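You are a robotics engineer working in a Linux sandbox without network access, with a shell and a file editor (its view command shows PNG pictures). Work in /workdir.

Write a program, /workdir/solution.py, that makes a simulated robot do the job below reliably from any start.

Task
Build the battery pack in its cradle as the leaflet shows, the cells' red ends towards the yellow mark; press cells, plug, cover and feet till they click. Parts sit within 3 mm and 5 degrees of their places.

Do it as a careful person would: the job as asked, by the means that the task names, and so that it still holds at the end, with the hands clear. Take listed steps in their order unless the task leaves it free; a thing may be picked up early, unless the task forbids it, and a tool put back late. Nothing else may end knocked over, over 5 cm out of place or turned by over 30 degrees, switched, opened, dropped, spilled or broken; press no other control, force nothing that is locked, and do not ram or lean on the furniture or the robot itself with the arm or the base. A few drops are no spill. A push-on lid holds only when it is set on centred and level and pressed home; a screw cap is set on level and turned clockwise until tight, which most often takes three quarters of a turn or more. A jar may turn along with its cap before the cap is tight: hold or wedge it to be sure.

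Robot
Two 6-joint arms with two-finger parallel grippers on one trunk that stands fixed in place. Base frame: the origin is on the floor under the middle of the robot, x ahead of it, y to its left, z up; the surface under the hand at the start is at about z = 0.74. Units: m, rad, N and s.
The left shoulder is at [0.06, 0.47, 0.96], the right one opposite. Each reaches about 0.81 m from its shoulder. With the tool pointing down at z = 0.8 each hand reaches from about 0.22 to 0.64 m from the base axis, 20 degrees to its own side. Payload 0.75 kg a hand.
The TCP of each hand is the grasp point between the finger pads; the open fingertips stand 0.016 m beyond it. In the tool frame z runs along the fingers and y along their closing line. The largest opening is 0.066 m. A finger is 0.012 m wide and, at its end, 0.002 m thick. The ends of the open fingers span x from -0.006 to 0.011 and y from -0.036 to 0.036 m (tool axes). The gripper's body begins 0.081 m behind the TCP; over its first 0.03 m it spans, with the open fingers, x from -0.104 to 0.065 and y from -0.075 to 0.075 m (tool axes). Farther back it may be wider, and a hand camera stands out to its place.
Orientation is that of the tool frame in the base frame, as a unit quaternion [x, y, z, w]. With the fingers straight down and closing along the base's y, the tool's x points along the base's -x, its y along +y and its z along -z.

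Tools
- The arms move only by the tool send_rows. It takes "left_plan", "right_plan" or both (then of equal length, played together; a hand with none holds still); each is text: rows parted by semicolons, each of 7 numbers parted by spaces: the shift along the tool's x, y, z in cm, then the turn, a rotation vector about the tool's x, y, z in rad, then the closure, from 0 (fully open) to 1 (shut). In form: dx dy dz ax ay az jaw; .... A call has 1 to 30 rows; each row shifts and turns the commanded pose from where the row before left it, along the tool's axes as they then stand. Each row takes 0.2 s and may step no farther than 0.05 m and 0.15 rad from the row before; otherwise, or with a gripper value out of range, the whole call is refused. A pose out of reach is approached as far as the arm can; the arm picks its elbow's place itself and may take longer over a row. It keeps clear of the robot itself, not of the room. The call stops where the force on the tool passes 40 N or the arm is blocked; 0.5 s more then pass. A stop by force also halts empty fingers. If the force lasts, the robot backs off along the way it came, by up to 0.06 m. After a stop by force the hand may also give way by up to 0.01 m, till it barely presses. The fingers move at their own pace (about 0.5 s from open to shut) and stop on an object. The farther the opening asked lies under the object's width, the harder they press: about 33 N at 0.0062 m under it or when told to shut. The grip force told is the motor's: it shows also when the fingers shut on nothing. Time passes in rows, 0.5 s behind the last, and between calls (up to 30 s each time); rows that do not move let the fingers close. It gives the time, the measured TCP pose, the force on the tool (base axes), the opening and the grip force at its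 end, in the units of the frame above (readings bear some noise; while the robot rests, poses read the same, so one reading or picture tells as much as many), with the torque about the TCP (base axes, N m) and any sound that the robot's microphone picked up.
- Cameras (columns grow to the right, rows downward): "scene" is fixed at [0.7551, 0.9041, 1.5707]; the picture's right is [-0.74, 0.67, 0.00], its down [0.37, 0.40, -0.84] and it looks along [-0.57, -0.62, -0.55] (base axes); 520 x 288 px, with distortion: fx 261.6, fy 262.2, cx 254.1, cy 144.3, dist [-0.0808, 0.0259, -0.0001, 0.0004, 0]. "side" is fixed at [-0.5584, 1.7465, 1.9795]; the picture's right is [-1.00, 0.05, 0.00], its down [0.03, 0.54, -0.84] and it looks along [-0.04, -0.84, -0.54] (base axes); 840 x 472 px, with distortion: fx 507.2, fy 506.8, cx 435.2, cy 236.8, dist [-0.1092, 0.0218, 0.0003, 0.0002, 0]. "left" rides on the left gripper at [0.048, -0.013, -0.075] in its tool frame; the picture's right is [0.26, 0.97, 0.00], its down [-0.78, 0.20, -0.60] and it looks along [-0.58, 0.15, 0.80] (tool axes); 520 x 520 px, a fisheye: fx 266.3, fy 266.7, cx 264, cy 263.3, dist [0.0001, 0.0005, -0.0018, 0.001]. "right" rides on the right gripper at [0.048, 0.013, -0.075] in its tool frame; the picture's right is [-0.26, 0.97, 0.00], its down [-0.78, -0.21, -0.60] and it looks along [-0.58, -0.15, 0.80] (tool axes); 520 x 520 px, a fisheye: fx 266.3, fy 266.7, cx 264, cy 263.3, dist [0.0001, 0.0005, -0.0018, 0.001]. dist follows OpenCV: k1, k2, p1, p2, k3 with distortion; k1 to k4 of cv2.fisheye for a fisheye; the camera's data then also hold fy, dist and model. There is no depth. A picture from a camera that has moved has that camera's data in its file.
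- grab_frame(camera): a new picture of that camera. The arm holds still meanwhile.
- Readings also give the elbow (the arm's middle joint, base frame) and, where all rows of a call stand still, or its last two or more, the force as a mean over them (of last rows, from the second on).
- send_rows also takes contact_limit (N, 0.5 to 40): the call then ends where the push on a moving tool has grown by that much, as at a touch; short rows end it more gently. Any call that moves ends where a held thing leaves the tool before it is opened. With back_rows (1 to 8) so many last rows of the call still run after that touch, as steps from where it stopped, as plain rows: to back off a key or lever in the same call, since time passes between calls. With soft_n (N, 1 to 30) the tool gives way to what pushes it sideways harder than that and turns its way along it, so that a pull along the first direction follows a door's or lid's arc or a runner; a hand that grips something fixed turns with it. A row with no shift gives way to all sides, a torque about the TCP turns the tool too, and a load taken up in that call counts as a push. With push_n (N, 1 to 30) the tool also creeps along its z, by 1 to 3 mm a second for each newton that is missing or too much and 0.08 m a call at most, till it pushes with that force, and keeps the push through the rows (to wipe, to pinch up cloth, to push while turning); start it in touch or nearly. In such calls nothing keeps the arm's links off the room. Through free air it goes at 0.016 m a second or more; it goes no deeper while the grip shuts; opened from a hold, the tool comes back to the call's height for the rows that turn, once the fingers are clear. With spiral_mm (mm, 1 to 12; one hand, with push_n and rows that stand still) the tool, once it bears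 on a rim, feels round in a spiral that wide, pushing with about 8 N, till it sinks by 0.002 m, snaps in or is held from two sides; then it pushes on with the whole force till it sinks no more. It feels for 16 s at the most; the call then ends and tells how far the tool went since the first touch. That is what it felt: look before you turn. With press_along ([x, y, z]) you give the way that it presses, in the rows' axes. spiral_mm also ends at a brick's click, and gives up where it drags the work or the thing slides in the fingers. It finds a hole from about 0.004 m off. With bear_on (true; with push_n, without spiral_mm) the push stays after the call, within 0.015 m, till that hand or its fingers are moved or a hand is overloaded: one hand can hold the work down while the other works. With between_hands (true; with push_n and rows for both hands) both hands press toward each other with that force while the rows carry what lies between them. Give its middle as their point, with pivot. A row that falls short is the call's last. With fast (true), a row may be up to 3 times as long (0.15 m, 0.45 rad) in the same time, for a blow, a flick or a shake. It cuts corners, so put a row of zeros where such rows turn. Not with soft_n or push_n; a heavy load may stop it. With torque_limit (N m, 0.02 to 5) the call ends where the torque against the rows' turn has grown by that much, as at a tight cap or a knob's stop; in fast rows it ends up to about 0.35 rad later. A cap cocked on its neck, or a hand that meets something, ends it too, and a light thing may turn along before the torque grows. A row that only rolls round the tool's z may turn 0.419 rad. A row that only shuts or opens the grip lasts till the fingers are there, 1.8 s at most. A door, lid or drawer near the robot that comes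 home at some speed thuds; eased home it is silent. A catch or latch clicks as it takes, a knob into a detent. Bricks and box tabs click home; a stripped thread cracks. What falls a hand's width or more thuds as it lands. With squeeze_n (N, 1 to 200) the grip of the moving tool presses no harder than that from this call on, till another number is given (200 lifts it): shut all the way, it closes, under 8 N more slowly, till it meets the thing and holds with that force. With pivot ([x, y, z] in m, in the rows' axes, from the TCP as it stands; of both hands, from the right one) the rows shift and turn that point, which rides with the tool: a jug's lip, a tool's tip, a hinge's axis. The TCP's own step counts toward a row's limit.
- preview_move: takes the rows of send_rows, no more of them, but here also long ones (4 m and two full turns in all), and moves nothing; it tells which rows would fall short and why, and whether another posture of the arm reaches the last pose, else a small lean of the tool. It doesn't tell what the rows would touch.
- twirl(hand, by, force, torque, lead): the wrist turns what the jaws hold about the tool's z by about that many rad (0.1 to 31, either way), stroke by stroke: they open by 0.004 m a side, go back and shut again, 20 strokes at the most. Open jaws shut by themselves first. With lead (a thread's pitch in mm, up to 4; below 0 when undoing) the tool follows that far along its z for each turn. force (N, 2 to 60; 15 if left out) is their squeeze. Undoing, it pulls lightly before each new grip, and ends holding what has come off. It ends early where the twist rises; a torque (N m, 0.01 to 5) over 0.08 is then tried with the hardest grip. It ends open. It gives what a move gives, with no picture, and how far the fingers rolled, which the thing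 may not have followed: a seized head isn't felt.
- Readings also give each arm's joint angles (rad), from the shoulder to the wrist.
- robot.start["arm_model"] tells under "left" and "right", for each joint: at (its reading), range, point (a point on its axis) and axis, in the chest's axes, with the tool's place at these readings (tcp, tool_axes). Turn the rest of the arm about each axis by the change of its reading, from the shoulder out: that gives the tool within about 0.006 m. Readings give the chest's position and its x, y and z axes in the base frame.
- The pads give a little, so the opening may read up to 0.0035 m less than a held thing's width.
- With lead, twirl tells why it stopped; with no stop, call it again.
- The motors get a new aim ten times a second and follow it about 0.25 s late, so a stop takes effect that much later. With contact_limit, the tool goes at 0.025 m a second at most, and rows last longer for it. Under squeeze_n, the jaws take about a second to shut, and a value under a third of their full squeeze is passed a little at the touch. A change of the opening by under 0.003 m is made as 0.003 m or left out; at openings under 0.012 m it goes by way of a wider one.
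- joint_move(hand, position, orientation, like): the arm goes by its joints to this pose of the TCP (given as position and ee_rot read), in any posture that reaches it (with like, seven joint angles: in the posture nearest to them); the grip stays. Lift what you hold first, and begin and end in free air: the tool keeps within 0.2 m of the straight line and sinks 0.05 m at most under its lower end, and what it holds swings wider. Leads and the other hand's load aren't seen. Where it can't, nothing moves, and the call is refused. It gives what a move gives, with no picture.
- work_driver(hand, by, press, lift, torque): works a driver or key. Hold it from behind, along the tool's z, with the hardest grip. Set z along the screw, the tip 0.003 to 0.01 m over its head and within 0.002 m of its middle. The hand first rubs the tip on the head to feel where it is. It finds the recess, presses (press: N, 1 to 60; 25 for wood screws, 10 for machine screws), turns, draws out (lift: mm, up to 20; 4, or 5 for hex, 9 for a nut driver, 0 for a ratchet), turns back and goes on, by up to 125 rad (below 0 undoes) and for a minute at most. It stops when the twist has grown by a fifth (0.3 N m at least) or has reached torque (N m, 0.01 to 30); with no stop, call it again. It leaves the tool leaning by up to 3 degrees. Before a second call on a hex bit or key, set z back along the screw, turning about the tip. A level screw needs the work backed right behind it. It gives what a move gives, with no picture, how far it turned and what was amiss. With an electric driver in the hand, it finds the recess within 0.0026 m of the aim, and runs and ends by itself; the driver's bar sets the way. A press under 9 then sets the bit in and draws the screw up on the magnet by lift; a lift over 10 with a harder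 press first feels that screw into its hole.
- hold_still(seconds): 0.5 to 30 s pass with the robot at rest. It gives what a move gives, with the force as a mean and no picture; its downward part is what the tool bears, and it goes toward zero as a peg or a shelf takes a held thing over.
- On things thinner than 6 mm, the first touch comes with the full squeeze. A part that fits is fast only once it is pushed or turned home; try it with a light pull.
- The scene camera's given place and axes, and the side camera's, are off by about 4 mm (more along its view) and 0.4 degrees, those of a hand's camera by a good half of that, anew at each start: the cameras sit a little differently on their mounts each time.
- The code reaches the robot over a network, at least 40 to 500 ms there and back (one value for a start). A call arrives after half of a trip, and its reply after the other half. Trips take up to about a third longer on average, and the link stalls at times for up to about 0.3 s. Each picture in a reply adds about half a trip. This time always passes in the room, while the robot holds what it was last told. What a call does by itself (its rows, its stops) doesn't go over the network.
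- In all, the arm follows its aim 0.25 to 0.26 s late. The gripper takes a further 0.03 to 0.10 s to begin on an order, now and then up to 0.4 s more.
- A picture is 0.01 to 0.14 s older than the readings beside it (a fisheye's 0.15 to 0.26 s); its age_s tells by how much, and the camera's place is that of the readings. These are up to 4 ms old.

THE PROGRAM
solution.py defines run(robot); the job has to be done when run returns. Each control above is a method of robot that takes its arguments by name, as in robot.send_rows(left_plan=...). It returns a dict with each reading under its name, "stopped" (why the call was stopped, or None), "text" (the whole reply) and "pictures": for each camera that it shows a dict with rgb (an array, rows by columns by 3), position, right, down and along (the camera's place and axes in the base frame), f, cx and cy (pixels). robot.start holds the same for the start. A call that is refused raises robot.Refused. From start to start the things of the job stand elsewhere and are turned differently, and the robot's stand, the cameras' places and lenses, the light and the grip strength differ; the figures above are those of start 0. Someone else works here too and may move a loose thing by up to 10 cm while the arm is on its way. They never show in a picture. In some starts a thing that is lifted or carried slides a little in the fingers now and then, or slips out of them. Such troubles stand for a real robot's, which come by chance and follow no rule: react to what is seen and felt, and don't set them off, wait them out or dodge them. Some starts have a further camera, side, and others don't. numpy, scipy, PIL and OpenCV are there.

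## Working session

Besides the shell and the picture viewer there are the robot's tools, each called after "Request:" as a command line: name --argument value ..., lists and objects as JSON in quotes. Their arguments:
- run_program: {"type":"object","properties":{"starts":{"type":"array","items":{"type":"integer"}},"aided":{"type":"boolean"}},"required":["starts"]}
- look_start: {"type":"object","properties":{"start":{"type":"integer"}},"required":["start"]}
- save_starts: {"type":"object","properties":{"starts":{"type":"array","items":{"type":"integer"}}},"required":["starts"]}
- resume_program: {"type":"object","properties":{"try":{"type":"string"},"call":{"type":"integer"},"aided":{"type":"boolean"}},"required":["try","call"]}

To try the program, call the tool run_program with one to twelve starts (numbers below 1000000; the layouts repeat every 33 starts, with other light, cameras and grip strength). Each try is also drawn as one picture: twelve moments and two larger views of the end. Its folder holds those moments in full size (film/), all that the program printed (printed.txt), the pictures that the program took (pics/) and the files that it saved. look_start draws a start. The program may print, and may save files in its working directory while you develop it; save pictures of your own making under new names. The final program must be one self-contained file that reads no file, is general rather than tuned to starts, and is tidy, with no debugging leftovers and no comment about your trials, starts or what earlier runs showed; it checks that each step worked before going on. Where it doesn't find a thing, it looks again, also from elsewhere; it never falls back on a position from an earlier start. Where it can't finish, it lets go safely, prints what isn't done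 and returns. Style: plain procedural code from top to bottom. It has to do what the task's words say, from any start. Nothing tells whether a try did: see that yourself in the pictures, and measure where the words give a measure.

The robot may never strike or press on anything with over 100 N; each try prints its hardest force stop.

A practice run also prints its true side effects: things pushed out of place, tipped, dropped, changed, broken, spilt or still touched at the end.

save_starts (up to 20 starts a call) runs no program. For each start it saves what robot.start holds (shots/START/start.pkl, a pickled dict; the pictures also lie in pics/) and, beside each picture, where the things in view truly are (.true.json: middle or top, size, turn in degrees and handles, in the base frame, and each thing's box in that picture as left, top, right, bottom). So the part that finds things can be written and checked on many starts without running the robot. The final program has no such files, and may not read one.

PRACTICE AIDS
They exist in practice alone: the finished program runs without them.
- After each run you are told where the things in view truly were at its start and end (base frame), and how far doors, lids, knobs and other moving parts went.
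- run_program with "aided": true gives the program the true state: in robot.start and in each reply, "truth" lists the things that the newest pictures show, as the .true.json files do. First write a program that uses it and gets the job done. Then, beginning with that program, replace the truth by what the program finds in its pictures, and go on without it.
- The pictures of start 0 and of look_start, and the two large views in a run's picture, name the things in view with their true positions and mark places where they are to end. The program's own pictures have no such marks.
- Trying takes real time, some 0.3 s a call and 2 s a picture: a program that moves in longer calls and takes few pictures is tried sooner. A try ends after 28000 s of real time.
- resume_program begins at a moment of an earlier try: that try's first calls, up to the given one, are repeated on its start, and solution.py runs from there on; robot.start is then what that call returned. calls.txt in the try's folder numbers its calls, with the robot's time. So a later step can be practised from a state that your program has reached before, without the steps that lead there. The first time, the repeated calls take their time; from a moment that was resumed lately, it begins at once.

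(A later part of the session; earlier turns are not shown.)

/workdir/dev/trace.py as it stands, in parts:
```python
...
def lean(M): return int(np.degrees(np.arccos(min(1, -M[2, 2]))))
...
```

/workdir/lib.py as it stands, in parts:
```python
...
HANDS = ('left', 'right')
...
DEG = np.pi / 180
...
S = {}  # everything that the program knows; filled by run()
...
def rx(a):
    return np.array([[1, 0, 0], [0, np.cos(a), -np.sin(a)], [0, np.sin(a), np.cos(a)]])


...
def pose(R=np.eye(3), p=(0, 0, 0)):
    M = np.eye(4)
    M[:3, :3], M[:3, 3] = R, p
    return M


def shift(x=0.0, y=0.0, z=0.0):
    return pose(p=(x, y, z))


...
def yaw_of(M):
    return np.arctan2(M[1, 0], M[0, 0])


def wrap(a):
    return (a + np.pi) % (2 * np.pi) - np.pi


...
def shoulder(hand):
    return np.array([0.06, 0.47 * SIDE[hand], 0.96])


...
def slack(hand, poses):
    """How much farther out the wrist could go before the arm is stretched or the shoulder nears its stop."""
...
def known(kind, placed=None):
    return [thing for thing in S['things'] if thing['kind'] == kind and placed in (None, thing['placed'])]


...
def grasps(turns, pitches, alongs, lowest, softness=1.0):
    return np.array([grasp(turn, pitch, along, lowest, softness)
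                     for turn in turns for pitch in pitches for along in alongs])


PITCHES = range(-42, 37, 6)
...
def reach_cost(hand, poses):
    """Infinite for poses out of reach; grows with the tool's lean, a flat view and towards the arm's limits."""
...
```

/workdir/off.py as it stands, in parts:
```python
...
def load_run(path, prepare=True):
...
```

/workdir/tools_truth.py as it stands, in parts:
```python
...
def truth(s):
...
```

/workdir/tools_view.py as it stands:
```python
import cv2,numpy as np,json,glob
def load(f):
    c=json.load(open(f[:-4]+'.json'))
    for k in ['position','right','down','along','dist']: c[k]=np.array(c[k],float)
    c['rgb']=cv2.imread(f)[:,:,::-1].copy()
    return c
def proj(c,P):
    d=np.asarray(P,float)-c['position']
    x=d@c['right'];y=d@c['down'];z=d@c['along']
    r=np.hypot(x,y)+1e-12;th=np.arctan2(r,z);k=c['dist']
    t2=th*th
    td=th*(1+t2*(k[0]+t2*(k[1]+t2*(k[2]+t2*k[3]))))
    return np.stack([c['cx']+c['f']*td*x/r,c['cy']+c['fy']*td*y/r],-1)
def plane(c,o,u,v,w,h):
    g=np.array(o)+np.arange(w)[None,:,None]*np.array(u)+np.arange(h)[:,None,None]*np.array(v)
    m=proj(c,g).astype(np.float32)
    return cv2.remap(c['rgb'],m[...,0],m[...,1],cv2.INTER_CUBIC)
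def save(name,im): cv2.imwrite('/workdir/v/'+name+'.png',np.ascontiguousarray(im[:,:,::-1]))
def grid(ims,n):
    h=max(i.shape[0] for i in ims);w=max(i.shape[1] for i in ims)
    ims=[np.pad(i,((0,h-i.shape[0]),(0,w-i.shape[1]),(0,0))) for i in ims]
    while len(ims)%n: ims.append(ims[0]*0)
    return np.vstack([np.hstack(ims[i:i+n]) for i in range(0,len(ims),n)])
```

```bash
cd /workdir && cat src/g_act.py
```

```text
# ---------------------------------------------------------------- moving about

def underside(kind):
    """Points along the lower and upper rims of a thing."""
    low, high = np.reshape(SOLIDS[kind][0], (3, 2)).T * MM
    return np.array([(x, y, z) for x in np.linspace(low[0], high[0], int((high[0] - low[0]) / 0.012) + 2)
                     for y in np.linspace(low[1], high[1], 3) for z in (low[2], high[2])])


def travel(hand, goal, held=None):
    """Goes to the pose, no higher than is needed to pass over everything; tells whether it got there."""
    points = np.vstack([finger_points(max(opening(hand), S['jaw'][hand])), BODY])
    if held:
        points = np.vstack([points, apply(held['grip'], underside(held['kind']))])
    path = np.array([tool(hand)] + route(hand, tool(hand), goal, 0.015))
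    heights = widened(np.maximum(height_map(held), np.clip(2 * S['strangers'], 0.012, 0.135)), 25)
    z = path[:, 2, 3] + np.clip(sinking(heights, path, points) + 0.018, 0, None)
    z = np.maximum.reduce([z, np.r_[z[1:], 0], np.r_[0, z[:-1]]])
    z = np.minimum(np.maximum.accumulate(z), np.maximum.accumulate(z[::-1])[::-1])
    high = [pulled_in(hand, shift(z=height - M[2, 3]) @ M) for M, height in zip(path, z)]
    first = high[:1] * 2 if z[0] - path[0, 2, 3] > 0.004 else []
    last = high[-1:] * 2 if z[-1] - goal[2, 3] > 0.004 else []
    return move(hand, *first, *high[1:-1][::1 if held else 2], *last, goal)


def carry(hand, goal, thing):
    """Travels with the thing, going higher if the arm is stopped; tells whether the fingers still hold it."""
    if not travel(hand, goal, thing) and holds(hand, thing):
        rise(hand, 0.04)
        travel(hand, goal, thing)
    return holds(hand, thing)


def settle(hand, goal, across, height, pace=0.012, free=True):
    """Moves straight to the pose and tries again while the tool misses it by more than across or height."""
    for _ in range(5):
        if not move(hand, goal, pace=pace, free=free):
            return False
        miss = (tool(hand) - goal)[:3, 3]
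        if np.hypot(miss[0], miss[1]) < across and abs(miss[2]) < height:
            break
    return True


def rise(hand, height):
    return move(hand, pulled_in(hand, shift(z=height) @ tool(hand)), pace=0.012, free=False)


def go_to_rest(hand):
    S['jaw'][hand] = WIDEST
    if np.linalg.norm(tool(hand)[:3, 3] - rest_pose(hand)[:3, 3]) > 0.03 and not travel(hand, rest_pose(hand)):
        rise(hand, 0.08)
        travel(hand, rest_pose(hand))


def look_around():
    """Finds all loose things anew."""
    for hand in HANDS:
        go_to_rest(hand)
    survey(overview())
    move_both({hand: [rest_pose(hand)] for hand in HANDS})


# ---------------------------------------------------------------- measuring from close by

def close_views(point, count):
    """Pictures of the point from near by and from different sides."""
    options = {hand: [view_pose(hand, point, distance, yaw * DEG, tilt)
                      for distance in (0.16, 0.22) for yaw in range(0, 360, 30) for tilt in (0, 16)] for hand in HANDS}
    options = {hand: [M for M in poses if in_reach(hand, M)] for hand, poses in options.items()}
    pictures, maps = [], terrain()
    for _ in range(count):
        cost, hand, M = cheapest(options, maps, WIDEST)
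        if cost > 8:
            break
        go_to_rest(OTHER[hand])
        S['jaw'][hand] = WIDEST
        travel(hand, M)
        pictures.append(look(hand))
        options = {hand: [other for other in options[hand]
                          if np.linalg.norm(((other - M) @ mount(hand))[:2, 3]) > 0.05]}
    return pictures


def inspect(thing):
    """Finds a small thing anew from near by; tells whether it is there."""
    kind, point = thing['kind'], thing['pose'][:3, 3]
    pictures = close_views(point, 2)
    if pictures:
        S['things'] = [one for one in S['things'] if one is not thing]
        count = len(S['things'])
        find(pictures, kind, point[:2], (0.06, 0.06))
        return len(S['things']) > count
    return True


def search_closely(kind):
    """Looks from near by for things that the overview has not shown: where they last were, and at the cradle."""
    points = [np.r_[thing['pose'][:2, 3], CRADLE_TOP] for thing in lost(kind)[:2]]
    for point in points + list(apply(S['cradle'], [(0.06, 0, 0.01), (-0.06, 0, 0.01)])):
        pictures = close_views(point, 2) if missing(kind) else []
        if pictures:
            find(pictures, kind, point[:2], (0.15, 0.15))


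def track(picture, thing):
    """Measures a resting thing anew; tells whether it is about where it was thought to be."""
    kind, boxes, start = thing['kind'], others(thing), thing['pose']
    height, lean = 0.0012, 0.03 if kind == 'cell' else 0.01
    if kind == 'foot' and start[2, 3] < TABLE + 0.003:  # its outline tells little about its height
        height, start = 0.0003, shift(z=TABLE - start[2, 3]) @ start
    result = refit([picture], kind, start, 0.002, height, lean, boxes)
    if result['share'] < 0.7:
        start = scan(picture, SHAPES[kind], start, 0.009, 10 * DEG, boxes)
        result = clearly_better(result, refit([picture], kind, start, 0.003, height, lean, boxes))
    if result['share'] < 0.6 and kind in MAY_LIE_HIGH:
        result = clearly_better(result, refit_askew([picture], kind, thing['pose'], boxes))
    if result['share'] < (0.4 if kind == 'foot' else 0.5) or result['count'] < 14:
        return False
    thing['pose'] = result['pose']
    return True


def squeezed(grip):
    """The pose in the tool frame that a thing takes when the fingers shut on it."""
    axis = np.abs(grip[1, :3]).argmax()
    side = grip[:3, axis] * np.sign(grip[1, axis])
    turn = rot(np.cross(side, [0, 1, 0]))
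    at_tips = apply(inv(grip), TIP.mean(0)) * (np.arange(3) != axis)
    return pose(turn @ grip[:3, :3], TIP.mean(0) - turn @ grip[:3, :3] @ at_tips)


def measure_grip(picture, thing):
    """Measures how the thing lies between the fingers; tells whether it is seen there."""
    kind, frame = thing['kind'], true_pose(picture['hand'], picture['tool'])
    closing = np.abs(thing['grip'][1, :3]) > 0.7
    usual = HELD_SHAPES.get(kind, [SHAPES[kind]])
    thing['pose'] = frame @ thing['grip']
    follow_shell()
    boxes, results = others() if kind == 'shell' else (), []
    for shapes, slide, turn, radii in ((usual + SHADED_SHAPES.get(kind, []), 0.0008, 1 * DEG, (5, 3, 2, 2)),
                                       (usual, 0.005, 8 * DEG, (16, 12, 9, 7, 5, 3, 2, 2))):
        spread = np.r_[np.where(closing, 0.0005, slide), np.where(closing, turn, 1 * DEG)]
        if kind == 'cell':
            spread[3] = 1e-5
        if kind == 'foot':  # its outline tells little about how deep it sits between the fingers, or how it leans
            spread[np.abs(thing['grip'][2, :3]).argmax()], spread[3:] = 0.0002, 0.5 * DEG
        fits = [fit([picture], shape, thing['pose'], spread, boxes, radii) for shape in shapes]
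        results.append(max(fits, key=lambda result: result['count']))
    result = clearly_better(*results)
    if result['share'] < 0.45 or result['count'] < 10:
        return False
    thing['grip'] = inv(frame) @ result['pose']
    return True


def measure_station(picture, kind, held=None):
    """Where this picture has the frame of that kind's seats, or None if the shell is gone.

    It keeps track of the shell's play in the cradle."""
    cradle, = known('cradle')
    frame = true_pose(picture['hand'], picture['tool'])
    boxes = [bulk(dict(held, pose=frame @ held['grip']), 1.5 * MM)] if held else []
    boxes += others(held, cradle)
    pack = [bulk(thing, MM) for thing in known('shell', True) + known('cover', True)]
    good = lambda result: result['share'] > 0.45 and result['count'] > 25
    spread = np.array([0.0008] * 3 + [0.004] * 3)
    plate = fit([picture], cradle_shape, cradle['pose'], spread, boxes + pack, (5, 3, 2, 2))
    change = plate['pose'] @ inv(cradle['pose']) if good(plate) else np.eye(4)
    if kind == 'shell':
        return change @ cradle['pose']
    start = change @ seat_frame(kind)
    result = fit([picture], shell_shape, start, [0.0009, 0.0006, 0.0002, 0.001, 0.001, 0.004], boxes, (6, 4, 3, 2, 2))
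    S['doubt'] |= result['share'] < 0.6 and result['in view'] > 30
    if not good(result):
        return None if result['share'] < 0.2 and result['in view'] > 30 and not known('cover', True) else start
    sure = good(plate) * (1 - np.diag(np.linalg.inv(plate['info'] + np.diag(spread ** -2))) / spread ** 2)
    x, y, _, _, _, turn = untwist(inv(start) @ result['pose']) * sure
    known('shell')[0]['pose'] = seat_frame(kind) @ lying(x, y, 0, turn)
    follow_shell()
    return result['pose']


def relative_to_seat(kind, place, X):
    """The pose X in the frame of a seat at that place, for a symmetric thing the nearer way round."""
    return max((inv(one) @ X for one in variants(kind, place, (0,), True)), key=lambda offset: offset[0, 0])


def offset_from_seat(picture, thing, seat):
    """The thing's pose relative to its seat, or None if it is not seen near there."""
    kind = thing['kind']
    station = measure_station(picture, kind)
    if station is None:
        return None
    start = station @ (seat if kind == 'board' else inv(seat_frame(kind)) @ thing['pose'])
    height, lean = (0.0007, 0.02) if kind in ('foot', 'board') else (0.003, 0.05)
    boxes = others(thing, *known('cradle'))
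    result = refit([picture], kind, upright(start) if kind == 'cell' else start, 0.003, height, lean, boxes)
    if kind == 'board' and result['share'] < 0.75:
        result = clearly_better(result, refit_askew([picture], kind, start, boxes))
    if result['share'] < 0.4 or result['count'] < 12:
        return None
    return relative_to_seat(kind, station @ seat, result['pose'])


# ---------------------------------------------------------------- taking and putting

def holds(hand, thing):
    width = thickness(thing['kind'], inv(thing['grip']))
    return not S['slipped'] and width - 0.005 < opening(hand) < width + 0.004


def widest_release(hand, thing):
    """The opening to let go with: as wide as there is room for, since a finger that grazes the pack may tip it."""
    widths, heights = thickness(thing['kind'], inv(thing['grip'])) + np.arange(4, 27, 2) * MM, height_map(thing)
    sunk = shift(z=-0.002) @ tool(hand)  # the hand may sink once the thing no longer bears it
    depths = np.maximum.accumulate([max(sinking(heights, sunk[None], finger_points(width))[0], 0) for width in widths])
    return widths[max((depths < min(depths[0], 2.5 * MM) + 0.3 * MM).sum() - 3, 0)]


def let_go(hand, thing):
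    if thing['kind'] in ('foot', 'plug') and holds(hand, thing):  # the arm would spring back and pull it out
        push(hand, np.array([0, 0, -1.0]), 1)
    elif thing['kind'] != 'board':
        relax(hand)
    thing['pose'] = tool(hand) @ thing['grip']
    set_jaw(hand, widest_release(hand, thing))
    least = thickness(thing['kind'], inv(thing['grip'])) + 0.004
    if least + 0.002 < opening(hand) < S['jaw'][hand] - 0.001:  # the fingers have met something and would wedge
        set_jaw(hand, least)
    rise(hand, 0.02)
    S['jaw'][hand] = WIDEST
    rise(hand, 0.025)


def take(plan):
    """Picks the thing up as planned; tells whether the hand holds it."""
    hand, thing, G = plan['hand'], plan['thing'], plan['grasp']
    kind, planned = thing['kind'], thing['pose']
    in_thing = inv(planned) @ plan['from'] @ G
    go_to_rest(OTHER[hand])
    S['jaw'][hand] = WIDEST
    there = travel(hand, shift(z=0.06) @ planned @ in_thing)
    for height in (0.03, 0.018):
        if not there or not track(look(hand), thing):
            return start_over(hand, planned @ in_thing)
        miss = untwist(inv(planned) @ thing['pose'])
        if np.linalg.norm(miss[:3]) > 0.01 or np.linalg.norm(miss[3:]) > 12 * DEG:
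            return False
        goal = thing['pose'] @ in_thing
        if height < 0.02:
            S['jaw'][hand] = min(thickness(kind, G) + LEEWAY, WIDEST)
        there = settle(hand, shift(z=height) @ goal, 0.0013 if height < 0.02 else 0.01, 0.01)
    if not there or not settle(hand, goal, 0.003, 0.0013, 0.006, False):
        return start_over(hand, goal)
    if kind == 'cell' and abs(goal[2, 1]) > 0.34:  # the lower finger has to stay on the bench while it closes
        push(hand, np.array([0, 0, -2.0]), 2, 0.002)
        set_jaw(hand, 0.023)
        push(hand, np.array([0, 0, -2.0]), 2, 0.002)
    set_jaw(hand, 0)
    at_pick, S['slipped'] = tool(hand), False
    thing['grip'] = squeezed(inv(at_pick) @ goal @ inv(G))
    if holds(hand, thing) and rise(hand, 0.03):
        if measure_grip(look(hand), thing) or kind == 'foot':  # a foot may not stand out against the bench
            return True
        move(hand, at_pick, pace=0.007, free=False)
    let_go(hand, thing)
    return start_over(hand, goal)


def start_over(hand, grasp_pose):
    """Notes that a grasp has failed and looks at everything again."""
    S['failed'].append((hand, grasp_pose))
    rise(hand, 0.03)
    look_around()
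    return False


def set_down(plan):
    """Puts the held thing on a free spot of the bench."""
    hand, thing = plan['hand'], plan['thing']
    goal = lambda height: shift(z=height) @ plan['to'] @ inv(thing['grip'])
    if carry(hand, goal(0.025), thing):
        measure_grip(look(hand), thing)
        move(hand, goal(0.008))
        move(hand, goal(0), pace=0.004, free=False)
        push(hand, np.array([0, 0, -2.0]), 2, 0.001)
    let_go(hand, thing)
    thing['pose'] = plan['rest']
    follow_shell()
    if S['slipped'] or not track(look(hand), thing) and thing['kind'] != 'plug':
        look_around()


# How high over its seat a thing is still free, where it begins to bear, under which height it is
# surely past the seat's rim, and under which it is as good as home.
MOUTH = {'shell': 0.011, 'cell': 0.016, 'board': 0.015, 'plug': 0.009, 'cover': 0.012, 'foot': 0.008}
BEARS = {'shell': 0.0, 'cell': 0.004, 'board': 0.002, 'plug': 0.002, 'cover': 0.003, 'foot': 0.002}
ENTERED = {'shell': 0.0022, 'cell': 0.008, 'board': 0.0055, 'plug': 0.0045, 'cover': 0.0034, 'foot': 0.0028}
HOME = {'shell': 0.0018, 'cell': 0.003, 'board': 0.0055, 'plug': 0.003, 'cover': 0.0025, 'foot': 0.0012}
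TOP = {'cell': 9, 'plug': 10, 'cover': 16, 'foot': 12}  # mm over its origin; only these kinds click


def press(hand, forces, clicks):
    """Bears down with each force in turn, till more than so many clicks have been heard."""
    for force in forces:
        if S['clicks'] > clicks or push(hand, np.array([0, 0, -force]), 3, 0.0015)['stopped']:
            break


def press_with_fingertips(thing, place):
    """Presses on the top of a thing that lies loose in its seat; tells whether it is home."""
    kind, clicks, heights = thing['kind'], S['clicks'], []
    for along in {'cover': (0, -45, 45), 'cell': (0, -12, 12)}.get(kind, (0, 0)):
        poses = grasps((0, 180) if kind == 'cell' else (0, 90, 180, 270), PITCHES, (along,), TOP[kind] + 5, 0.7 * MM)
        cost, hand, goal = cheapest(dict.fromkeys(HANDS, place @ poses), terrain(thing), 0)
        if cost > 10:
            continue
        go_to_rest(OTHER[hand])
        S['jaw'][hand] = 0
        if travel(hand, shift(z=0.02) @ goal) and settle(hand, shift(z=0.004) @ goal, 0.001, 0.003):
            move(hand, shift(z=-0.002) @ goal, pace=0.003, free=False)
            press(hand, (4, 10, 16) if kind == 'cell' else (4, 10, 16, 21), clicks)
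            heights.append(tool(hand)[2, 3] - goal[2, 3] + 0.005)
            relax(hand)
        rise(hand, 0.03)
        if S['clicks'] > clicks:
            return True
    return max(np.abs(heights), default=1) < 0.002


def lower_into_seat(hand, thing, seat):
    """Brings the held thing down into the seat and presses it; tells whether it has gone in."""
    kind, clicks = thing['kind'], S['clicks']
    inward = -0.7 * MM * unit(wrist_of(hand, tool(hand))[:2])  # the arm drifts outward as it comes down
    goal = lambda height: shift(*inward, height) @ place @ inv(thing['grip'])
    offset = lambda: (tool(hand) @ thing['grip'] - place)[:3, 3]
    within = lambda height, across: S['clicks'] > clicks or offset()[2] < height and np.hypot(*offset()[:2]) < across
    for height, across in ((MOUTH[kind] + 0.003, 0.003), (MOUTH[kind], 0.0008)):
        picture = look(hand)
        measure_grip(picture, thing)
        station = measure_station(picture, kind, thing)
        if station is None:
            return False
        place = station @ seat
        settle(hand, goal(height), across, 0.003)
        if not holds(hand, thing):
            return False
    move(hand, goal(BEARS[kind]), pace=0.003, free=False)
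    for last in (False, True):
        press(hand, (3, 8), clicks)
        if kind in TOP and offset()[2] < ENTERED[kind]:
            press(hand, (14, 20), clicks)
        if last or within(HOME[kind], 0.0021 if kind == 'shell' else 0.003) or not holds(hand, thing):
            break
        feel_round(hand)
    entered = within((HOME if kind == 'foot' else ENTERED)[kind], 0.006 if kind == 'cell' else 0.003)
    if entered and kind == 'board':  # it drops the last bit in its guides, as the fingers cannot open between the cells
        relax(hand)
        settle(hand, goal(0.0058), 0.003, 0.0016, free=False)
        entered = offset()[2] < 0.0085
    if not entered:
        relax(hand)
        rise(hand, max(MOUTH[kind] + 0.004 - offset()[2], 0))
    return entered


def lies_in_seat(kind, offset, across):
    """Whether a thing at that offset from its seat needs no more than a press."""
    low = offset[2, 3] < {'cover': 0.0045, 'cell': 0.0065}.get(kind, 0.01)
    if kind in ('shell', 'board'):
        low = raised(kind, offset) < 0.004
    level = kind != 'cell' or abs(offset[2, 0]) < 3.5 * DEG
    return low and level and np.abs(offset[:2, 3]).max() < across and abs(yaw_of(offset)) < 5 * DEG


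def press_home(picture, thing, seat):
    """Presses the thing home if the picture shows it lying in the seat; tells whether it is seen at all."""
    kind = thing['kind']
    offset = offset_from_seat(picture, thing, seat)
    thing['checked'] = True
    if offset is None:
        return False
    thing['pose'] = seat_frame(kind) @ seat @ offset
    if lies_in_seat(kind, offset, 0.004 if kind in ('cell', 'cover') else 0.0027):
        if kind not in TOP or press_with_fingertips(thing, seat_frame(kind) @ seat):
            mark_placed(thing, seat)
    return True


def put_in(plan, seat):
    """Brings the held thing into its seat, presses it home and checks the result."""
    hand, thing = plan['hand'], plan['thing']
    kind, clicks, entered = thing['kind'], S['clicks'], False
    as_held = inv(seat_frame(kind)) @ plan['to']
    carry(hand, shift(z=MOUTH[kind] + 0.018) @ plan['to'] @ inv(thing['grip']), thing)
    for _ in range(8 if kind == 'board' else 4):
        entered = entered or holds(hand, thing) and lower_into_seat(hand, thing, as_held)
        S['doubt'] |= not entered  # drawing it out again may have lifted the shell
    if not entered and holds(hand, thing):
        back = plan['to' if kind == 'shell' and in_the_way(dict(thing, pose=plan['from'])) else 'from']
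        set_down(dict(plan, to=back, rest=back))
    else:
        let_go(hand, thing)
    if entered and kind == 'shell':  # it is checked from several sides
        mark_placed(thing, seat)
        S['doubt'] = True
    elif entered and S['clicks'] > clicks and kind in TOP:
        mark_placed(thing, seat)
        measure_station(look(hand), kind)
    elif entered and not press_home(look(hand), thing, seat):
        S['doubt'] = True
    if S['doubt']:
        look_around()


def fill_from_near(kind, seat):
    """Presses home a thing that has fallen into the seat; tells whether the seat is filled."""
    for thing in known(kind, False):
        offset = relative_to_seat(kind, seat_frame(kind) @ seat, thing['pose'])
        if not thing.get('checked') and lies_in_seat(kind, offset, 0.006):
            for picture in close_views(thing['pose'][:3, 3], 1):
                press_home(picture, thing, seat)
            return thing['placed']
    return False
```

```bash
cd /workdir && grep -n "PLAN\|STOP\|TAKE\|PUT" runs/039_start178/notes.txt | sed -n 20,110p; echo; grep -n "PLAN" runs/034_start145/notes.txt | head -12; cat off.py | head -50; cat dev/trace.py
```

```text
61:[300|39] TAKE True [24.2 -0.5  3.  33.  -0.5  2.5]
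62:[304|39]   STOP stopped in row 7 (left hand): the held thing left the tool; the commanded pose is now the measured one
65:[343|47] PLAN shell left spot cost 9.0 lean 6 6 from [483.3 179.5 741.6] to [420. 165. 740.]
72:[362|50] TAKE True [-4.9 -0.5  2.4  3.9 -0.6  2.8]
76:[376|52] PLAN shell right seat0 cost 6.7 lean 30 29 from [423.3 164.7 741.4] to [541.2 -44.8 745.6]
83:[404|55] TAKE True [71.8  0.2  6.1 80.   0.2  2.9]
95:[470|65] PUT shell True
96:[470|65] PLAN cell right seat1 cost 0.5 lean 11 18 from [ 630.9 -419.5  747.5] to [555.7 -44.9 758.3]
103:[487|68] TAKE True [ 1.7  0.2 -4.  10.5  0.3 -4.4]
116:[516|71] PUT cell True
117:[516|71] PLAN cell right seat1 cost 0.2 lean 5 9 from [ 376.  -257.1  749.7] to [ 554.6 -115.2  758.3]
124:[533|74] TAKE True [-2.5  0.1 -4.5  6.3  0.2 -4. ]
137:[552|77] PUT cell True
138:[552|77] PLAN cell left seat0 cost 0.8 lean 16 24 from [449.3  99.6 750.4] to [555.7  24.2 758.3]
145:[572|80] TAKE True [-0.8  0.4 -2.9 -9.6  0.4 -3.3]
158:[593|83] PUT cell True
159:[593|83] PLAN cell right seat2 cost 0.6 lean 0 0 from [ 418.8 -345.2  749. ] to [ 525.6 -114.8  758.3]
166:[614|86] TAKE True [ 0.3  0.3 -3.7  9.   0.3 -2.3]
179:[635|89] PUT cell True
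180:[635|89] PLAN cell right seat1 cost 1.3 lean 12 13 from [ 464.  -224.7  748.8] to [526.2 -45.1 758.3]
187:[649|92] TAKE True [10.9 -0.2 -4.3  2.6 -0.2 -1.1]
200:[668|95] PUT cell True
201:[668|95] PLAN cell none
203:[701|103] PLAN cell none
205:[727|111] PLAN cell none
207:[753|119] PLAN cell none
209:[780|127] PLAN cell none
211:[810|135] PLAN cell left spot cost 22.5 lean 44 6 from [627.8  31.8 748.8] to [465. 165. 749.]
218:[839|137]   STOP stopped in row 3 (left hand): the held thing left the tool; the commanded pose is now the measured one
221:[876|145] TAKE False 
222:[876|145] PLAN cell none
224:[903|153] PLAN cell none
226:[931|161] PLAN cell none
228:[957|169] PLAN cell none
230:[985|177] PLAN cell none
232:[1012|185] PLAN cell none
234:[1040|193] PLAN cell none

2:[80|11] PLAN cell right spot cost 1.8 lean 12 6 from [ 496.  -136.5  753.6] to [ 390. -240.  749.]
12:[132|16] PLAN cell right spot cost 2.0 lean 12 0 from [ 561.1 -139.1  753.7] to [ 630. -420.  749.]
22:[165|21] PLAN cell right spot cost 4.2 lean 17 18 from [561.7 -43.6 754.7] to [ 480. -225.  749.]
32:[201|26] PLAN cell left spot cost 9.4 lean 39 11 from [627.2  32.6 749.2] to [360. 105. 749.]
42:[248|31] PLAN shell left spot cost 16.7 lean 0 0 from [520.8 190.3 740.5] to [495. 165. 740.]
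52:[281|36] PLAN shell left seat0 cost 11.3 lean 36 36 from [496.5 164.2 740.2] to [542.4 -44.2 744.9]
71:[349|49] PLAN cell right seat2 cost 0.2 lean 5 9 from [ 481.9 -226.   748.1] to [ 556.5 -114.2  757.6]
91:[384|55] PLAN cell right seat1 cost 0.5 lean 11 18 from [ 420.6 -345.1  747.9] to [557.  -44.9 757.6]
111:[414|61] PLAN cell left seat0 cost 1.2 lean 24 27 from [357.4 110.2 750.5] to [556.8  25.5 757.6]
115:[453|70] PLAN cell left seat0 cost 0.7 lean 12 24 from [403.2 212.  749.9] to [557.4  25.7 757.6]
136:[484|76] PLAN cell right seat2 cost 0.6 lean 0 0 from [ 628.2 -418.2  747.5] to [ 528.  -114.4  757.6]
156:[523|82] PLAN cell right seat1 cost 1.6 lean 17 13 from [ 389.7 -234.8  748.5] to [527.6 -44.7 757.6]
from lib import *
import lib, pickle, glob
from tools_view import save, grid
np.set_printoptions(linewidth=200, suppress=True, precision=2)
def load_run(path, prepare=True):
    d = pickle.load(open(path + '/log.pkl', 'rb'))
    S.clear(); S.update(d['S'])
    files = [f for f in sorted(glob.glob(path + '/pics/*.png'), key=lambda f: int(f.split('/')[-1].split('_')[0])) if ('left' in f or 'right' in f) and '/000_' not in f]
    for p, f in zip(d['pics'], files[-len(d['pics']):]):
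        if 'rgb' not in p: p['rgb'] = cv2.imread(f)[..., ::-1].copy()
    for p in d['pics'] if prepare else ():
        p['smooth'] = cv2.GaussianBlur(p['rgb'].astype(np.float32), (0, 0), 0.7)
        p['free'] = free_view(p)
    return d
def gam(im, g=0.5):
    return (255 * (np.clip(im, 0, 255) / 255.0) ** g).astype(np.uint8)
def ortho(p, frame, hx, hy, step, g=1.0, ticks=10, gain=1.0):
    """hx, hy, step in mm; y is up"""
    x, y = np.meshgrid(np.arange(-hx, hx + 1e-9, step), np.arange(hy, -hy - 1e-9, -step))
    at = pixels(p, apply(inv(eye(p)) @ frame, np.dstack([x, y, 0 * x]) * MM)).astype(np.float32)
    im = gam(cv2.remap(p['rgb'], at, None, cv2.INTER_CUBIC) * gain, g)
    if ticks:
        for t in np.arange(-(hx // ticks) * ticks, hx + 1e-9, ticks):
            u = int(round((t + hx) / step)); cv2.line(im, (u, 0), (u, 14 if t == 0 else 6), (255, 0, 0), 1); cv2.line(im, (u, im.shape[0] - 7), (u, im.shape[0]), (255, 0, 0), 1)
        for t in np.arange(-(hy // ticks) * ticks, hy + 1e-9, ticks):
            v = int(round((hy - t) / step)); cv2.line(im, (0, v), (14 if t == 0 else 6, v), (255, 0, 0), 1); cv2.line(im, (im.shape[1] - 7, v), (im.shape[1], v), (255, 0, 0), 1)
    return im
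def overlay(p, X, outline, scale=2, g=1.0, crop=None, agree=None, im=None):
    im = cv2.resize(gam(p['rgb'], g), None, fx=scale, fy=scale, interpolation=cv2.INTER_CUBIC) if im is None else im
    at = (pixels(p, apply(inv(eye(p)) @ X, outline[:, :3])) + 0.5) * scale - 0.5
    for i, a in enumerate(at):
        c = (0, 255, 255) if agree is None or agree[i] else (255, 0, 255)
        cv2.circle(im, (int(a[0] * 16), int(a[1] * 16)), 12, c, -1, cv2.LINE_AA, 4)
    if crop:
        c = at.mean(0).astype(int); h = crop * scale // 2
        im = np.pad(im, ((h, h), (h, h), (0, 0)))[max(c[1], 0):max(c[1], 0) + 2 * h, max(c[0], 0):max(c[0], 0) + 2 * h]
    return im
def bundle(P, make, params, X, sig_p=2.0, tie=(0.5 * MM, 0.15 * DEG), rounds=(8, 6, 4, 3, 2, 2, 2), common=(0.02, 0.02, 0.002, 0.02, 0.02, 0.1), any_sign=False, least=3.0, boxes=lambda X: ()):
    """make(params dict, viewer) -> outline. Returns params, common pose, per-picture poses"""
    names = list(params); v = np.array([params[n] for n in names], float); v0 = v.copy(); X0 = X.copy()
    n = len(v); E = np.zeros((len(P), 6))
    sp = np.array([sig_p[k] for k in names]) if isinstance(sig_p, dict) else np.full(n, sig_p)
    for radius in rounds:
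        N = n + 6 + 6 * len(P)
        pr = np.r_[sp, common, np.tile([tie[0]] * 3 + [tie[1]] * 3, len(P))] ** -2.0
        H = np.diag(pr); g = pr * np.r_[v - v0, untwist(inv(X0) @ X), E.ravel()]; res = []
        for i, p in enumerate(P):
            Xi = X @ twist(E[i]); cam = eye(p); M = inv(cam) @ Xi; viewer = apply(inv(Xi), cam[:3, 3])
            o = make(dict(zip(names, v)), viewer)
            keep = ~hidden(apply(Xi, o[:, :3]), cam[:3, 3], boxes(Xi))


import pickle, time, traceback
np.set_printoptions(linewidth=200, suppress=True, precision=1)
LOG, FITS, TRUTH, EVENTS, CUR = [], [], [], [], {}
LIMIT = [8, 16]
NOTES = open('notes.txt', 'w')
def note(*a):
    print(f"[{S['reading']['t']:.0f}|{len(LOG) - 1}]", *a, file=NOTES, flush=True)
    if a[0] in ('PUT', 'SURVEY', 'TIPS', '  STOP', 'ANCHOR'): EVENTS.append({'PUT': lambda: a[1][:2] + '+-'[not a[2]], 'SURVEY': lambda: 'S' + a[1], 'TIPS': lambda: 'tips' + '+-'[not a[1]], '  STOP': lambda: 'slip' if 'left the' in a[1] else 'STOP', 'ANCHOR': lambda: 'anchor'}[a[0]]())
_look = look
def look(hand):
    raw = call(S['robot'].grab_frame, camera=hand)
    if 'heard' in raw.get('text', ''): note('  SAID (look)', [l for l in raw['text'].split('\n') if 'heard' in l])
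    p = prepare(hand, raw['pictures'][hand], opening(hand))
    p['index'] = len(LOG)
    LOG.append({k: v for k, v in p.items() if k not in ('smooth', 'free', 'rgb')})
    LOG[-1].update(t=S['reading']['t'], truth=raw.get('truth'), things=[dict(t) for t in S.get('things', [])])
    return p
_fit = fit
def fit(pictures, shape, start, spread, boxes=(), *a, **k):
    r = _fit(pictures, shape, start, spread, boxes, *a, **k)
    o = shape(apply(inv(r['pose']), eye(pictures[0])[:3, 3])).astype(np.float32) if len(pictures) == 1 else None
    FITS.append(dict(r, pics=[p.get('index') for p in pictures], outline=o, start=start, spread=spread, boxes=boxes))
    return r
def six(M): return untwist(M) * [1000, 1000, 1000, 1 / DEG, 1 / DEG, 1 / DEG]
def lean(M): return int(np.degrees(np.arccos(min(1, -M[2, 2]))))
_plan = plan_seating
def plan_seating(things, seats, park=False):
    p = _plan(things, seats, park)
    if np.isfinite(p['cost']):
        note('PLAN', things[0]['kind'], p['hand'], 'spot' if p['spot'] else f"seat{p['seat']}", f"cost {p['cost']:.1f} lean", lean(p['from'] @ p['grasp']), lean(p['to'] @ p['grasp']), 'from', p['from'][:3, 3] * 1000, 'to', p['to'][:3, 3] * 1000)
    else: note('PLAN', things[0]['kind'], 'none')
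    return p
_track = track
def track(picture, thing):
    before = thing['pose']; n = len(FITS)
    ok = _track(picture, thing)
    r = max(FITS[n:], key=lambda r: r['count'])
    note(' track', ok, six(inv(before) @ r['pose']), r['count'], f"{r['share']:.2f}")
    return ok
_grip = measure_grip
def measure_grip(picture, thing):
    before = thing['grip']; n = len(FITS)
    ok = _grip(picture, thing)
    note(' grip', ok, six(inv(before) @ thing['grip']), [(f['count'], round(float(f['share']), 2)) for f in FITS[n:]], f"w {picture['opening'] * 1000:.1f}")
    return ok
_station = measure_station
def measure_station(picture, kind, held=None):
    n = len(FITS); before = seat_frame(kind)
    r = _station(picture, kind, held)
    CUR['station'] = before if r is None else r
    if r is None: EVENTS.append('GONE')
    note(' station', None if r is None else six(inv(before) @ r), 'play', six(inv(before) @ seat_frame(kind))[[0, 1, 5]], [(f['count'], round(float(f['share']), 2)) for f in FITS[n:]])
    return r
_settle = settle
def settle(hand, goal, *a, **k):
    r = _settle(hand, goal, *a, **k)
    e = tool(hand) @ inv(goal)
    note(' settle', (tool(hand)[:3, 3] - goal[:3, 3]) * 1000, rotvec(e[:3, :3]) / DEG)
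    return r
_send = send
def send(paths, **options):
    r = _send(paths, **options)
    if r['stopped']: note('  FELT' if 'push_n' in options else '  STOP', r['stopped'][:170])
    if 'heard: pop' in r.get('text', ''): EVENTS.append('POP')
    for line in r.get('text', '').split('\n'):
        if not line.startswith(('t:', 'left', 'right', 'chest', 'stopped', 'stops so')) and 'stops so far' not in line: note('  SAID', line[:150])
    return r
_push = push
def push(hand, force, *a, **k):
    r = _push(hand, force, *a, **k)
    if CUR.get('seat') is not None:
        t = CUR['plan']['thing']; F = inv(CUR['station'])
        at = (tool(hand) @ t['grip'])[:3, 3] if opening(hand) > 0.005 or t['kind'] == 'board' else apply(tool(hand), TIP.mean(0))
        note('  push', -force[2], (apply(F, at) - CUR['seat'][:3, 3]) * 1000, r[hand + '_wrist_force'][2])
    return r
_take = take
def take(plan):
    CUR['plan'] = plan; CUR['seat'] = None
    r = _take(plan)
    note('TAKE', r, apply(inv(plan['thing']['grip']), TIP).round(4).ravel() * 1000 if r else '')
    return r
_lower = lower_into_seat
def lower_into_seat(hand, thing, seat):
    CUR['seat'] = seat; c = S['clicks']
    r = _lower(hand, thing, seat); note('LOWER', r, 'clicks', S['clicks'] - c); return r
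_feel = feel_round
def feel_round(hand):
    _feel(hand); t = CUR['plan']['thing']; EVENTS.append('spiral')
    note('  push', 'spiral', (apply(inv(CUR['station']), (tool(hand) @ t['grip'])[:3, 3]) - CUR['seat'][:3, 3]) * 1000, 0)
_offset = offset_from_seat
def offset_from_seat(*a):
    r = _offset(*a); note(' offset', None if r is None else six(r), FITS[-1]['count'], f"{FITS[-1]['share']:.2f}"); return r
_tips = press_with_fingertips
def press_with_fingertips(*a):
    r = _tips(*a); note('TIPS', r); return r
_put = put_in
def put_in(plan, seat):
    _put(plan, seat); r = plan['thing']['placed']; note('PUT', plan['thing']['kind'], r)
    CUR['bad'] = CUR.get('bad', 0) + (not r)
    if CUR['bad'] > LIMIT[0]: raise Exception('too many bad puts')
    return r
MOVES = []
_learn = learn_friction
def learn_friction(hand):
    goal, lead = S['goal'][hand]
    MOVES.append(dict(hand=hand, t=S['reading']['t'], goal=goal, lead=lead, aim=joints(hand, S['aim'][hand]), read=read_joints(hand), band=S['band'][hand].copy(), w=opening(hand), jaw=S['jaw'][hand]))
    _learn(hand)
_jaw = set_jaw
def set_jaw(hand, width, **k):
    r = _jaw(hand, width, **k)
    if width > 0: note(' jaw', f"{width * 1000:.1f} {opening(hand) * 1000:.1f}")
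    if width > 0.024 and opening(hand) < S['jaw'][hand] - 0.0015: EVENTS.append('stall')
    return r
_anchor = anchor
def anchor(hand):
    if LOG: note('ANCHOR', hand, tool(hand)[:3, 3] * 1000)
    _anchor(hand)
_inspect = inspect
def inspect(thing):
    r = _inspect(thing); note('INSPECT', r, [t['pose'][2, :3] for t in known(thing['kind'])]); return r
_survey = survey
def survey(pictures):
    _survey(pictures)
    note('SURVEY', ''.join(str(len(known(k))) for k in COUNT) + ('' if known('shell', True) or not any('seat' in t for t in S['things']) else 'out'))
    CUR['surveys'] = CUR.get('surveys', 0) + 1
    if CUR['surveys'] > LIMIT[1]: raise Exception('too many surveys')
_closely = search_closely
def search_closely(kind):
    _closely(kind); note('CLOSELY', kind, missing(kind)); EVENTS.append('close' + '+-'[missing(kind) > 0])
_top = find_on_top
def find_on_top(pictures, kind, *a):
    n = missing(kind); _top(pictures, kind, *a); note('ONTOP', kind, n, missing(kind), S['things'][-1]['pose'][:3, 3] * 1000); EVENTS.append('top' + '+-'[missing(kind) == n])
_home = press_home
def press_home(picture, thing, seat):
    CUR['plan'] = dict(CUR.get('plan', {}), thing=thing); CUR['seat'] = seat
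    r = _home(picture, thing, seat); note('HOME', r, thing['placed']); return r
_run = run
def run(robot):
    try: _run(robot)
    except Exception: traceback.print_exc(file=__import__('sys').stdout)
    finally:
        keep = {k: S[k] for k in S if k not in ('robot', 'reading')}
        pickle.dump(dict(pics=LOG, fits=FITS, S=keep, moves=MOVES), open('log.pkl', 'wb'))
        print(' '.join(EVENTS), 'clicks', S['clicks'], 'cpu', round(time.process_time()))
```

```bash
cd /workdir && cat > tfar.py <<'EOF'
from off import *
import json
for run in ('runs/039_start178', 'runs/034_start145'):
    d = load_run(run, False)
    print(run, {h: (S['offsets'][h] * 1000).round(0) for h in HANDS})
    S['things'] = d['pics'][26]['things']
    cell = max(known('cell'), key=lambda t: min(np.linalg.norm((t['pose'][:3, 3] - shoulder(h))[:2]) for h in HANDS))
    X = cell['pose']; print(X[:3, 3], yaw_of(X) / DEG)
    for hand in HANDS:
        for roll in (-56, -50, -44, -38, -32, 32, 38, 44, 50, 56):
            V = shift(*X[:3, 1] * -0.006 * np.sin(roll * DEG)) @ X @ pose(rx(roll * DEG))
            for al in ((-10, -5, 0, 5, 10), (-22, 22)):
                P = V @ grasps((0, 180), PITCHES, al, -3.2)
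                s = slack(hand, P); lean = np.degrees(np.arccos(-P[:, 2, 2]))
                s[lean > max(50, abs(roll) + 3)] = -1
                if s.max() > -0.012: print(hand, roll, al, 'slack %.1f' % (s.max() * 1000), 'lean %.0f' % lean[s.argmax()], 'cost', reach_cost(hand, P).min())
rows = []
for k in range(33):
    f = glob.glob(f'shots/{k}/pics/*scene.true.json')
    if not f: continue
    T = json.load(open(f[0]))
    if k == 0: print(str(T)[:600])
EOF
timeout 200 ./py tfar.py; cat tools_truth.py | head -30
```

```text
runs/039_start178 {'left': array([  6.,  -6.,  -2., -38., -10.,  -3.]), 'right': array([-8., -1.,  3., -1., 11.,  4.])}
[0.63 0.03 0.75] -118.83238797143179
left 38 (-10, -5, 0, 5, 10) slack 1.0 lean 40 cost inf
left 38 (-22, 22) slack 2.3 lean 38 cost inf
left 44 (-10, -5, 0, 5, 10) slack 12.5 lean 45 cost inf
left 44 (-22, 22) slack 13.9 lean 44 cost inf
left 50 (-10, -5, 0, 5, 10) slack 20.6 lean 50 cost inf
left 50 (-22, 22) slack 22.2 lean 50 cost inf
left 56 (-10, -5, 0, 5, 10) slack 25.0 lean 56 cost inf
left 56 (-22, 22) slack 26.7 lean 56 cost inf
right 32 (-22, 22) slack -8.8 lean 46 cost inf
runs/034_start145 {'left': array([  5.,   1.,  -6., -31.,  -8.,  -8.]), 'right': array([-6., -2.,  4.,  1., 10.,  6.])}
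[0.63 0.03 0.75] -116.14073790488922
left 32 (-10, -5, 0, 5, 10) slack -9.6 lean 33 cost inf
left 32 (-22, 22) slack -7.7 lean 33 cost inf
left 38 (-10, -5, 0, 5, 10) slack 4.8 lean 39 cost 2.9606758620610583
left 38 (-22, 22) slack 6.8 lean 39 cost 2.4063407592877586
left 44 (-10, -5, 0, 5, 10) slack 16.4 lean 45 cost 2.9249070333936187
left 44 (-22, 22) slack 18.5 lean 45 cost 2.1938374045944635
left 50 (-10, -5, 0, 5, 10) slack 24.7 lean 51 cost inf
left 50 (-22, 22) slack 26.8 lean 51 cost inf
left 56 (-10, -5, 0, 5, 10) slack 29.3 lean 56 cost inf
left 56 (-22, 22) slack 31.5 lean 56 cost inf
right 32 (-22, 22) slack -5.3 lean 48 cost inf
{'time_s': 0.0, 'things': [{'name': 'battery shell', 'centre': [0.398, 0.11, 0.747], 'size': [0.238, 0.058, 0.015], 'yaw': 3.0, 'tilt': 0, 'foot_top_z': [0.74, 0.755], 'box': [165, 183, 218, 219]}, {'name': 'protection board', 'centre': [0.388, -0.068, 0.753], 'size': [0.124, 0.004, 0.018], 'yaw': -88.0, 'tilt': 0, 'foot_top_z': [0.744, 0.762], 'box': [169, 170, 183, 184]}, {'name': 'battery cell', 'centre': [0.566, -0.193, 0.749], 'size': [0.065, 0.018, 0.018], 'yaw': 171.0, 'tilt': 0, 'foot_top_z': [0.74, 0.758], 'box': [122, 177, 138, 185]}, {'name': 'battery cell', 'centre': [0.542, -0.063
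import json,glob,pickle
def truth(s):
    seen={}
    out=[]
    for c in ['scene','left','right','side']:
        try: d=json.load(open(f'/workdir/shots/{s}/pics/000_{c}.true.json'))
        except: continue
        for t in d['things']:
            k=(t['name'],tuple(t['centre']))
            if k not in seen:
                seen[k]=1; out.append(t)
    return out
```

```bash
cd /workdir && sed -n 211,221p runs/039_start178/notes.txt; sed -n 32,42p runs/034_start145/notes.txt; grep -h -A9 "PLAN cell .* lean 3[6-9] \|PLAN cell .* lean 4[0-9] " runs/0{2[4-9],3[0-9]}_start*/notes.txt | grep "PLAN\|TAKE\|STOP" | cut -c1-130 | head -60; cat > tfar2.py <<'EOF'
from off import *
from tools_truth import truth
rows = []
for k in range(33):
    for t in truth(k):
        c = np.array(t['centre']); d = {h: np.linalg.norm((c - shoulder(h))[:2]) for h in HANDS}; h = min(d, key=d.get)
        v = c - shoulder(h); a = abs(wrap(2 * (np.arctan2(v[1], v[0]) - t['yaw'] * DEG)) / 2) / DEG
        rows.append((d[h], k, t['name'], c, a))
rows.sort(key=lambda r: -r[0])
for r in rows[:22]: print('%.3f' % r[0], *r[1:4], '%.0f' % r[4])
import pickle
st = pickle.load(open('shots/0/start.pkl', 'rb'))
print([(j['range']) for j in st['arm_model']['left']['joints']] if 'joints' in st['arm_model']['left'] else st['arm_model']['left'])
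EOF
timeout 200 ./py tfar2.py
```

```text
[810|135] PLAN cell left spot cost 22.5 lean 44 6 from [627.8  31.8 748.8] to [465. 165. 749.]
[820|136]  track True [-0.6 -0.1  1.9  0.   0.3  1. ] 80 0.94
[823|136]  settle [-1.3 -0.6  0.3] [ 0.2  0.  -0.2]
[823|137]  track True [ 0.3 -0.   0.8 -0.  -0.5 -0.3] 82 0.96
[824|137]  settle [-0.3 -1.  -1.1] [-0.3  0.   0.2]
[832|137]  settle [ 3.  -0.5  7.4] [-0.6 -0.6  0.1]
[835|137]  jaw 23.0 22.6
[839|137]   STOP stopped in row 3 (left hand): the held thing left the tool; the commanded pose is now the measured one
[842|137]  jaw 22.0 22.0
[866|145] SURVEY 1116112
[876|145] TAKE False 
[201|26] PLAN cell left spot cost 9.4 lean 39 11 from [627.2  32.6 749.2] to [360. 105. 749.]
[218|27]  track True [ 0.9  0.   0.2 -0.   0.2 -0.8] 78 0.92
[219|27]  settle [ 0.8 -1.4 -0.7] [-0.1 -0.1 -0.2]
[219|28]  track True [ 0.   0.1  0.4 -0.  -0.4 -0.1] 76 0.89
[222|28]  settle [ 0.4  0.5 -0.4] [ 0.3 -0.2  0. ]
[228|28]  settle [ 0.8 -0.8  2.4] [-0.4 -0.2  0.1]
[234|29]  grip True [-0.7 -0.2 -1.4 -0.   0.2 -0. ] [(40, 0.85), (44, 0.92)] w 16.8
[234|29] TAKE True [-12.6   0.2  -3.3  -4.4   0.2  -0. ]
[240|30]  grip True [ 0.1 -0.  -0.2 -0.  -0.4 -0.3] [(43, 0.91), (43, 0.91)] w 16.8
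[248|31]  track True [ 0.7 -5.   1.3  0.   1.   0.3] 78 0.92
[248|31] PLAN shell left spot cost 16.7 lean 0 0 from [520.8 190.3 740.5] to [495. 165. 740.]
[402|73] PLAN cell right seat0 cost 5.7 lean 39 29 from [407.1  -6.3 751.3] to [473.6  56.9 758.5]
[434|75]   STOP stopped in row 5 (right hand): the held thing left the tool; the commanded pose is now the measured one
[467|83] TAKE False 
[467|83] PLAN cell left seat0 cost 2.7 lean 10 11 from [402.3 -11.2 750.2] to [473.6  56.9 758.5]
[648|107] PLAN cell right seat0 cost 3.4 lean 39 30 from [541.2  76.4 770.5] to [507.1 -60.5 758.1]
[710|118] TAKE False 
[710|118] PLAN cell right seat0 cost 0.4 lean 12 7 from [290.1   9.8 748.7] to [507.1 -60.5 758.1]
[156|21] PLAN cell right spot cost 6.8 lean 38 37 from [590.4  -0.4 748.2] to [ 570. -300.  749.]
[182|24] TAKE True [ -5.   -0.1  -0.1 -12.8  -0.1  -4.1]
[226|26] PLAN cell left spot cost 12.7 lean 44 6 from [626.3  31.4 749.1] to [360. 105. 749.]
[264|28]   STOP stopped in row 3 (left hand): the held thing left the tool; the commanded pose is now the measured one
[315|36] TAKE False 
[315|36] PLAN cell none
[912|107] PLAN cell right seat2 cost 14.0 lean 42 27 from [526.4 -89.2 766.2] to [ 526.5 -114.5  757.6]
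[931|110] TAKE True [ 5.8 -0.  -1.1 14.3  0.  -3.5]
[195|21] PLAN cell right spot cost 6.1 lean 37 32 from [589.   -1.2 749. ] to [ 570. -300.  749.]
[232|24] TAKE True [ 3.   0.  -0.  -5.2  0.1 -3.4]
[232|26] PLAN cell right spot cost 3.8 lean 36 24 from [609.9 -31.6 751.9] to [ 600. -240.  749.]
[256|29] TAKE True [ 1.5 -0.3 -3.4 -7.  -0.3 -5.6]
[201|26] PLAN cell left spot cost 9.4 lean 39 11 from [627.2  32.6 749.2] to [360. 105. 749.]
[234|29] TAKE True [-12.6   0.2  -3.3  -4.4   0.2  -0. ]
[597|69] PLAN cell left seat0 cost 3.5 lean 37 36 from [ 344.1 -181.6  748.5] to [528.4  10.7 758.3]
[629|72] TAKE True [ 0.9  0.1  5.  -6.9 -0.   1. ]
[139|16] PLAN cell right spot cost 7.9 lean 38 6 from [607.3 -11.1 749.5] to [ 435. -225.  749.]
[176|19] TAKE True [ 4.6  0.2 -0.1 13.4  0.2  0.4]
[436|69] PLAN cell left seat0 cost 7.0 lean 36 36 from [425.8 -60.2 749.1] to [525.6 -25.9 758.6]
[455|72] TAKE True [ -6.2   0.4   2.  -14.    0.3  -2. ]
[157|21] PLAN cell right spot cost 6.4 lean 37 32 from [589.3  -0.9 748.3] to [ 585. -285.  749.]
[189|24] TAKE True [ 2.7 -0.1  1.6 -5.4 -0.1 -1.7]
[810|135] PLAN cell left spot cost 22.5 lean 44 6 from [627.8  31.8 748.8] to [465. 165. 749.]
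[839|137]   STOP stopped in row 3 (left hand): the held thing left the tool; the commanded pose is now the measured one
[116|16] PLAN cell right spot cost 8.3 lean 38 6 from [608.2 -12.  749. ] to [ 435. -225.  749.]
[146|19] TAKE True [ 5.   0.3 -0.5 13.8  0.3  0.3]
0.780 23 leaflet [0.72 0.06 0.87] 63
0.777 5 leaflet [ 0.76 -0.14  0.87] 53
0.771 17 leaflet [0.73 0.1  0.87] 60
0.766 9 leaflet [0.71 0.07 0.87] 60
0.762 12 leaflet [ 0.69 -0.05  0.87] 61
0.740 32 leaflet [ 0.71 -0.12  0.87] 63
0.730 0 leaflet [ 0.73 -0.19  0.87] 70
0.717 13 battery cell [0.63 0.04 0.75] 81
0.715 22 battery cell [ 0.6  -0.01  0.75] 74
0.713 28 battery cell [ 0.62 -0.03  0.75] 33
0.706 4 battery cell [ 0.59 -0.    0.75] 39
0.700 11 battery cell [ 0.61 -0.03  0.75] 49
0.694 27 battery cell [0.63 0.07 0.75] 90
0.686 24 battery cell [0.61 0.06 0.75] 22
0.683 29 plug block [ 0.56 -0.01  0.75] 89
0.682 21 battery cell [ 0.56 -0.    0.75] 9
0.679 6 battery cell [ 0.58 -0.04  0.75] 53
0.673 8 plug block [ 0.57 -0.03  0.75] 8
0.672 30 battery cell [0.62 0.1  0.75] 15
0.671 30 battery cell [ 0.71 -0.3   0.75] 86
0.668 15 battery cell [0.56 0.03 0.75] 65
0.668 1 rubber foot [ 0.58 -0.06  0.75] 67
{'at': [1.09188, 0.59219, 0.0, 0.63321, 0.00035, 1.93121, 1.09031], 'range': [[-3.05433, 3.05433], [-1.81514, 1.22173], [0.0, 0.0], [0.03491, 3.10669], [-3.05433, 3.05433], [-1.8326, 2.19911], [-3.05433, 3.05433]], 'point': [[0.06, 0.47, -0.0481], [0.06, 0.47, 0.0], [0.06, 0.47, 0.0], [0.1599, 0.2776, 0.2157], [0.2467, 0.1105, 0.2834], [0.29, 0.027, 0.3173], [0.2893, 0.0284, 0.2126]], 'axis': [[0.0, 0.0, -1.0], [0.8875, 0.4609, 0.0], [0.0, 0.0, 0.0], [0.8875, 0.4609, 0.0], [-0.4336, 0.835, -0.3387], [0.8875, 0.4608, -0.0003], [0.0071, -0.013, 0.9999]], 'slides': [False, False, False, False, False, False, False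], 'tcp': [0.2887, 0.0296, 0.1176], 'tool_axes': [[-1.0, 0.0008, 0.0063], [0.0008, 0.9999, 0.013], [-0.0063, 0.013, -0.9999]]}
```

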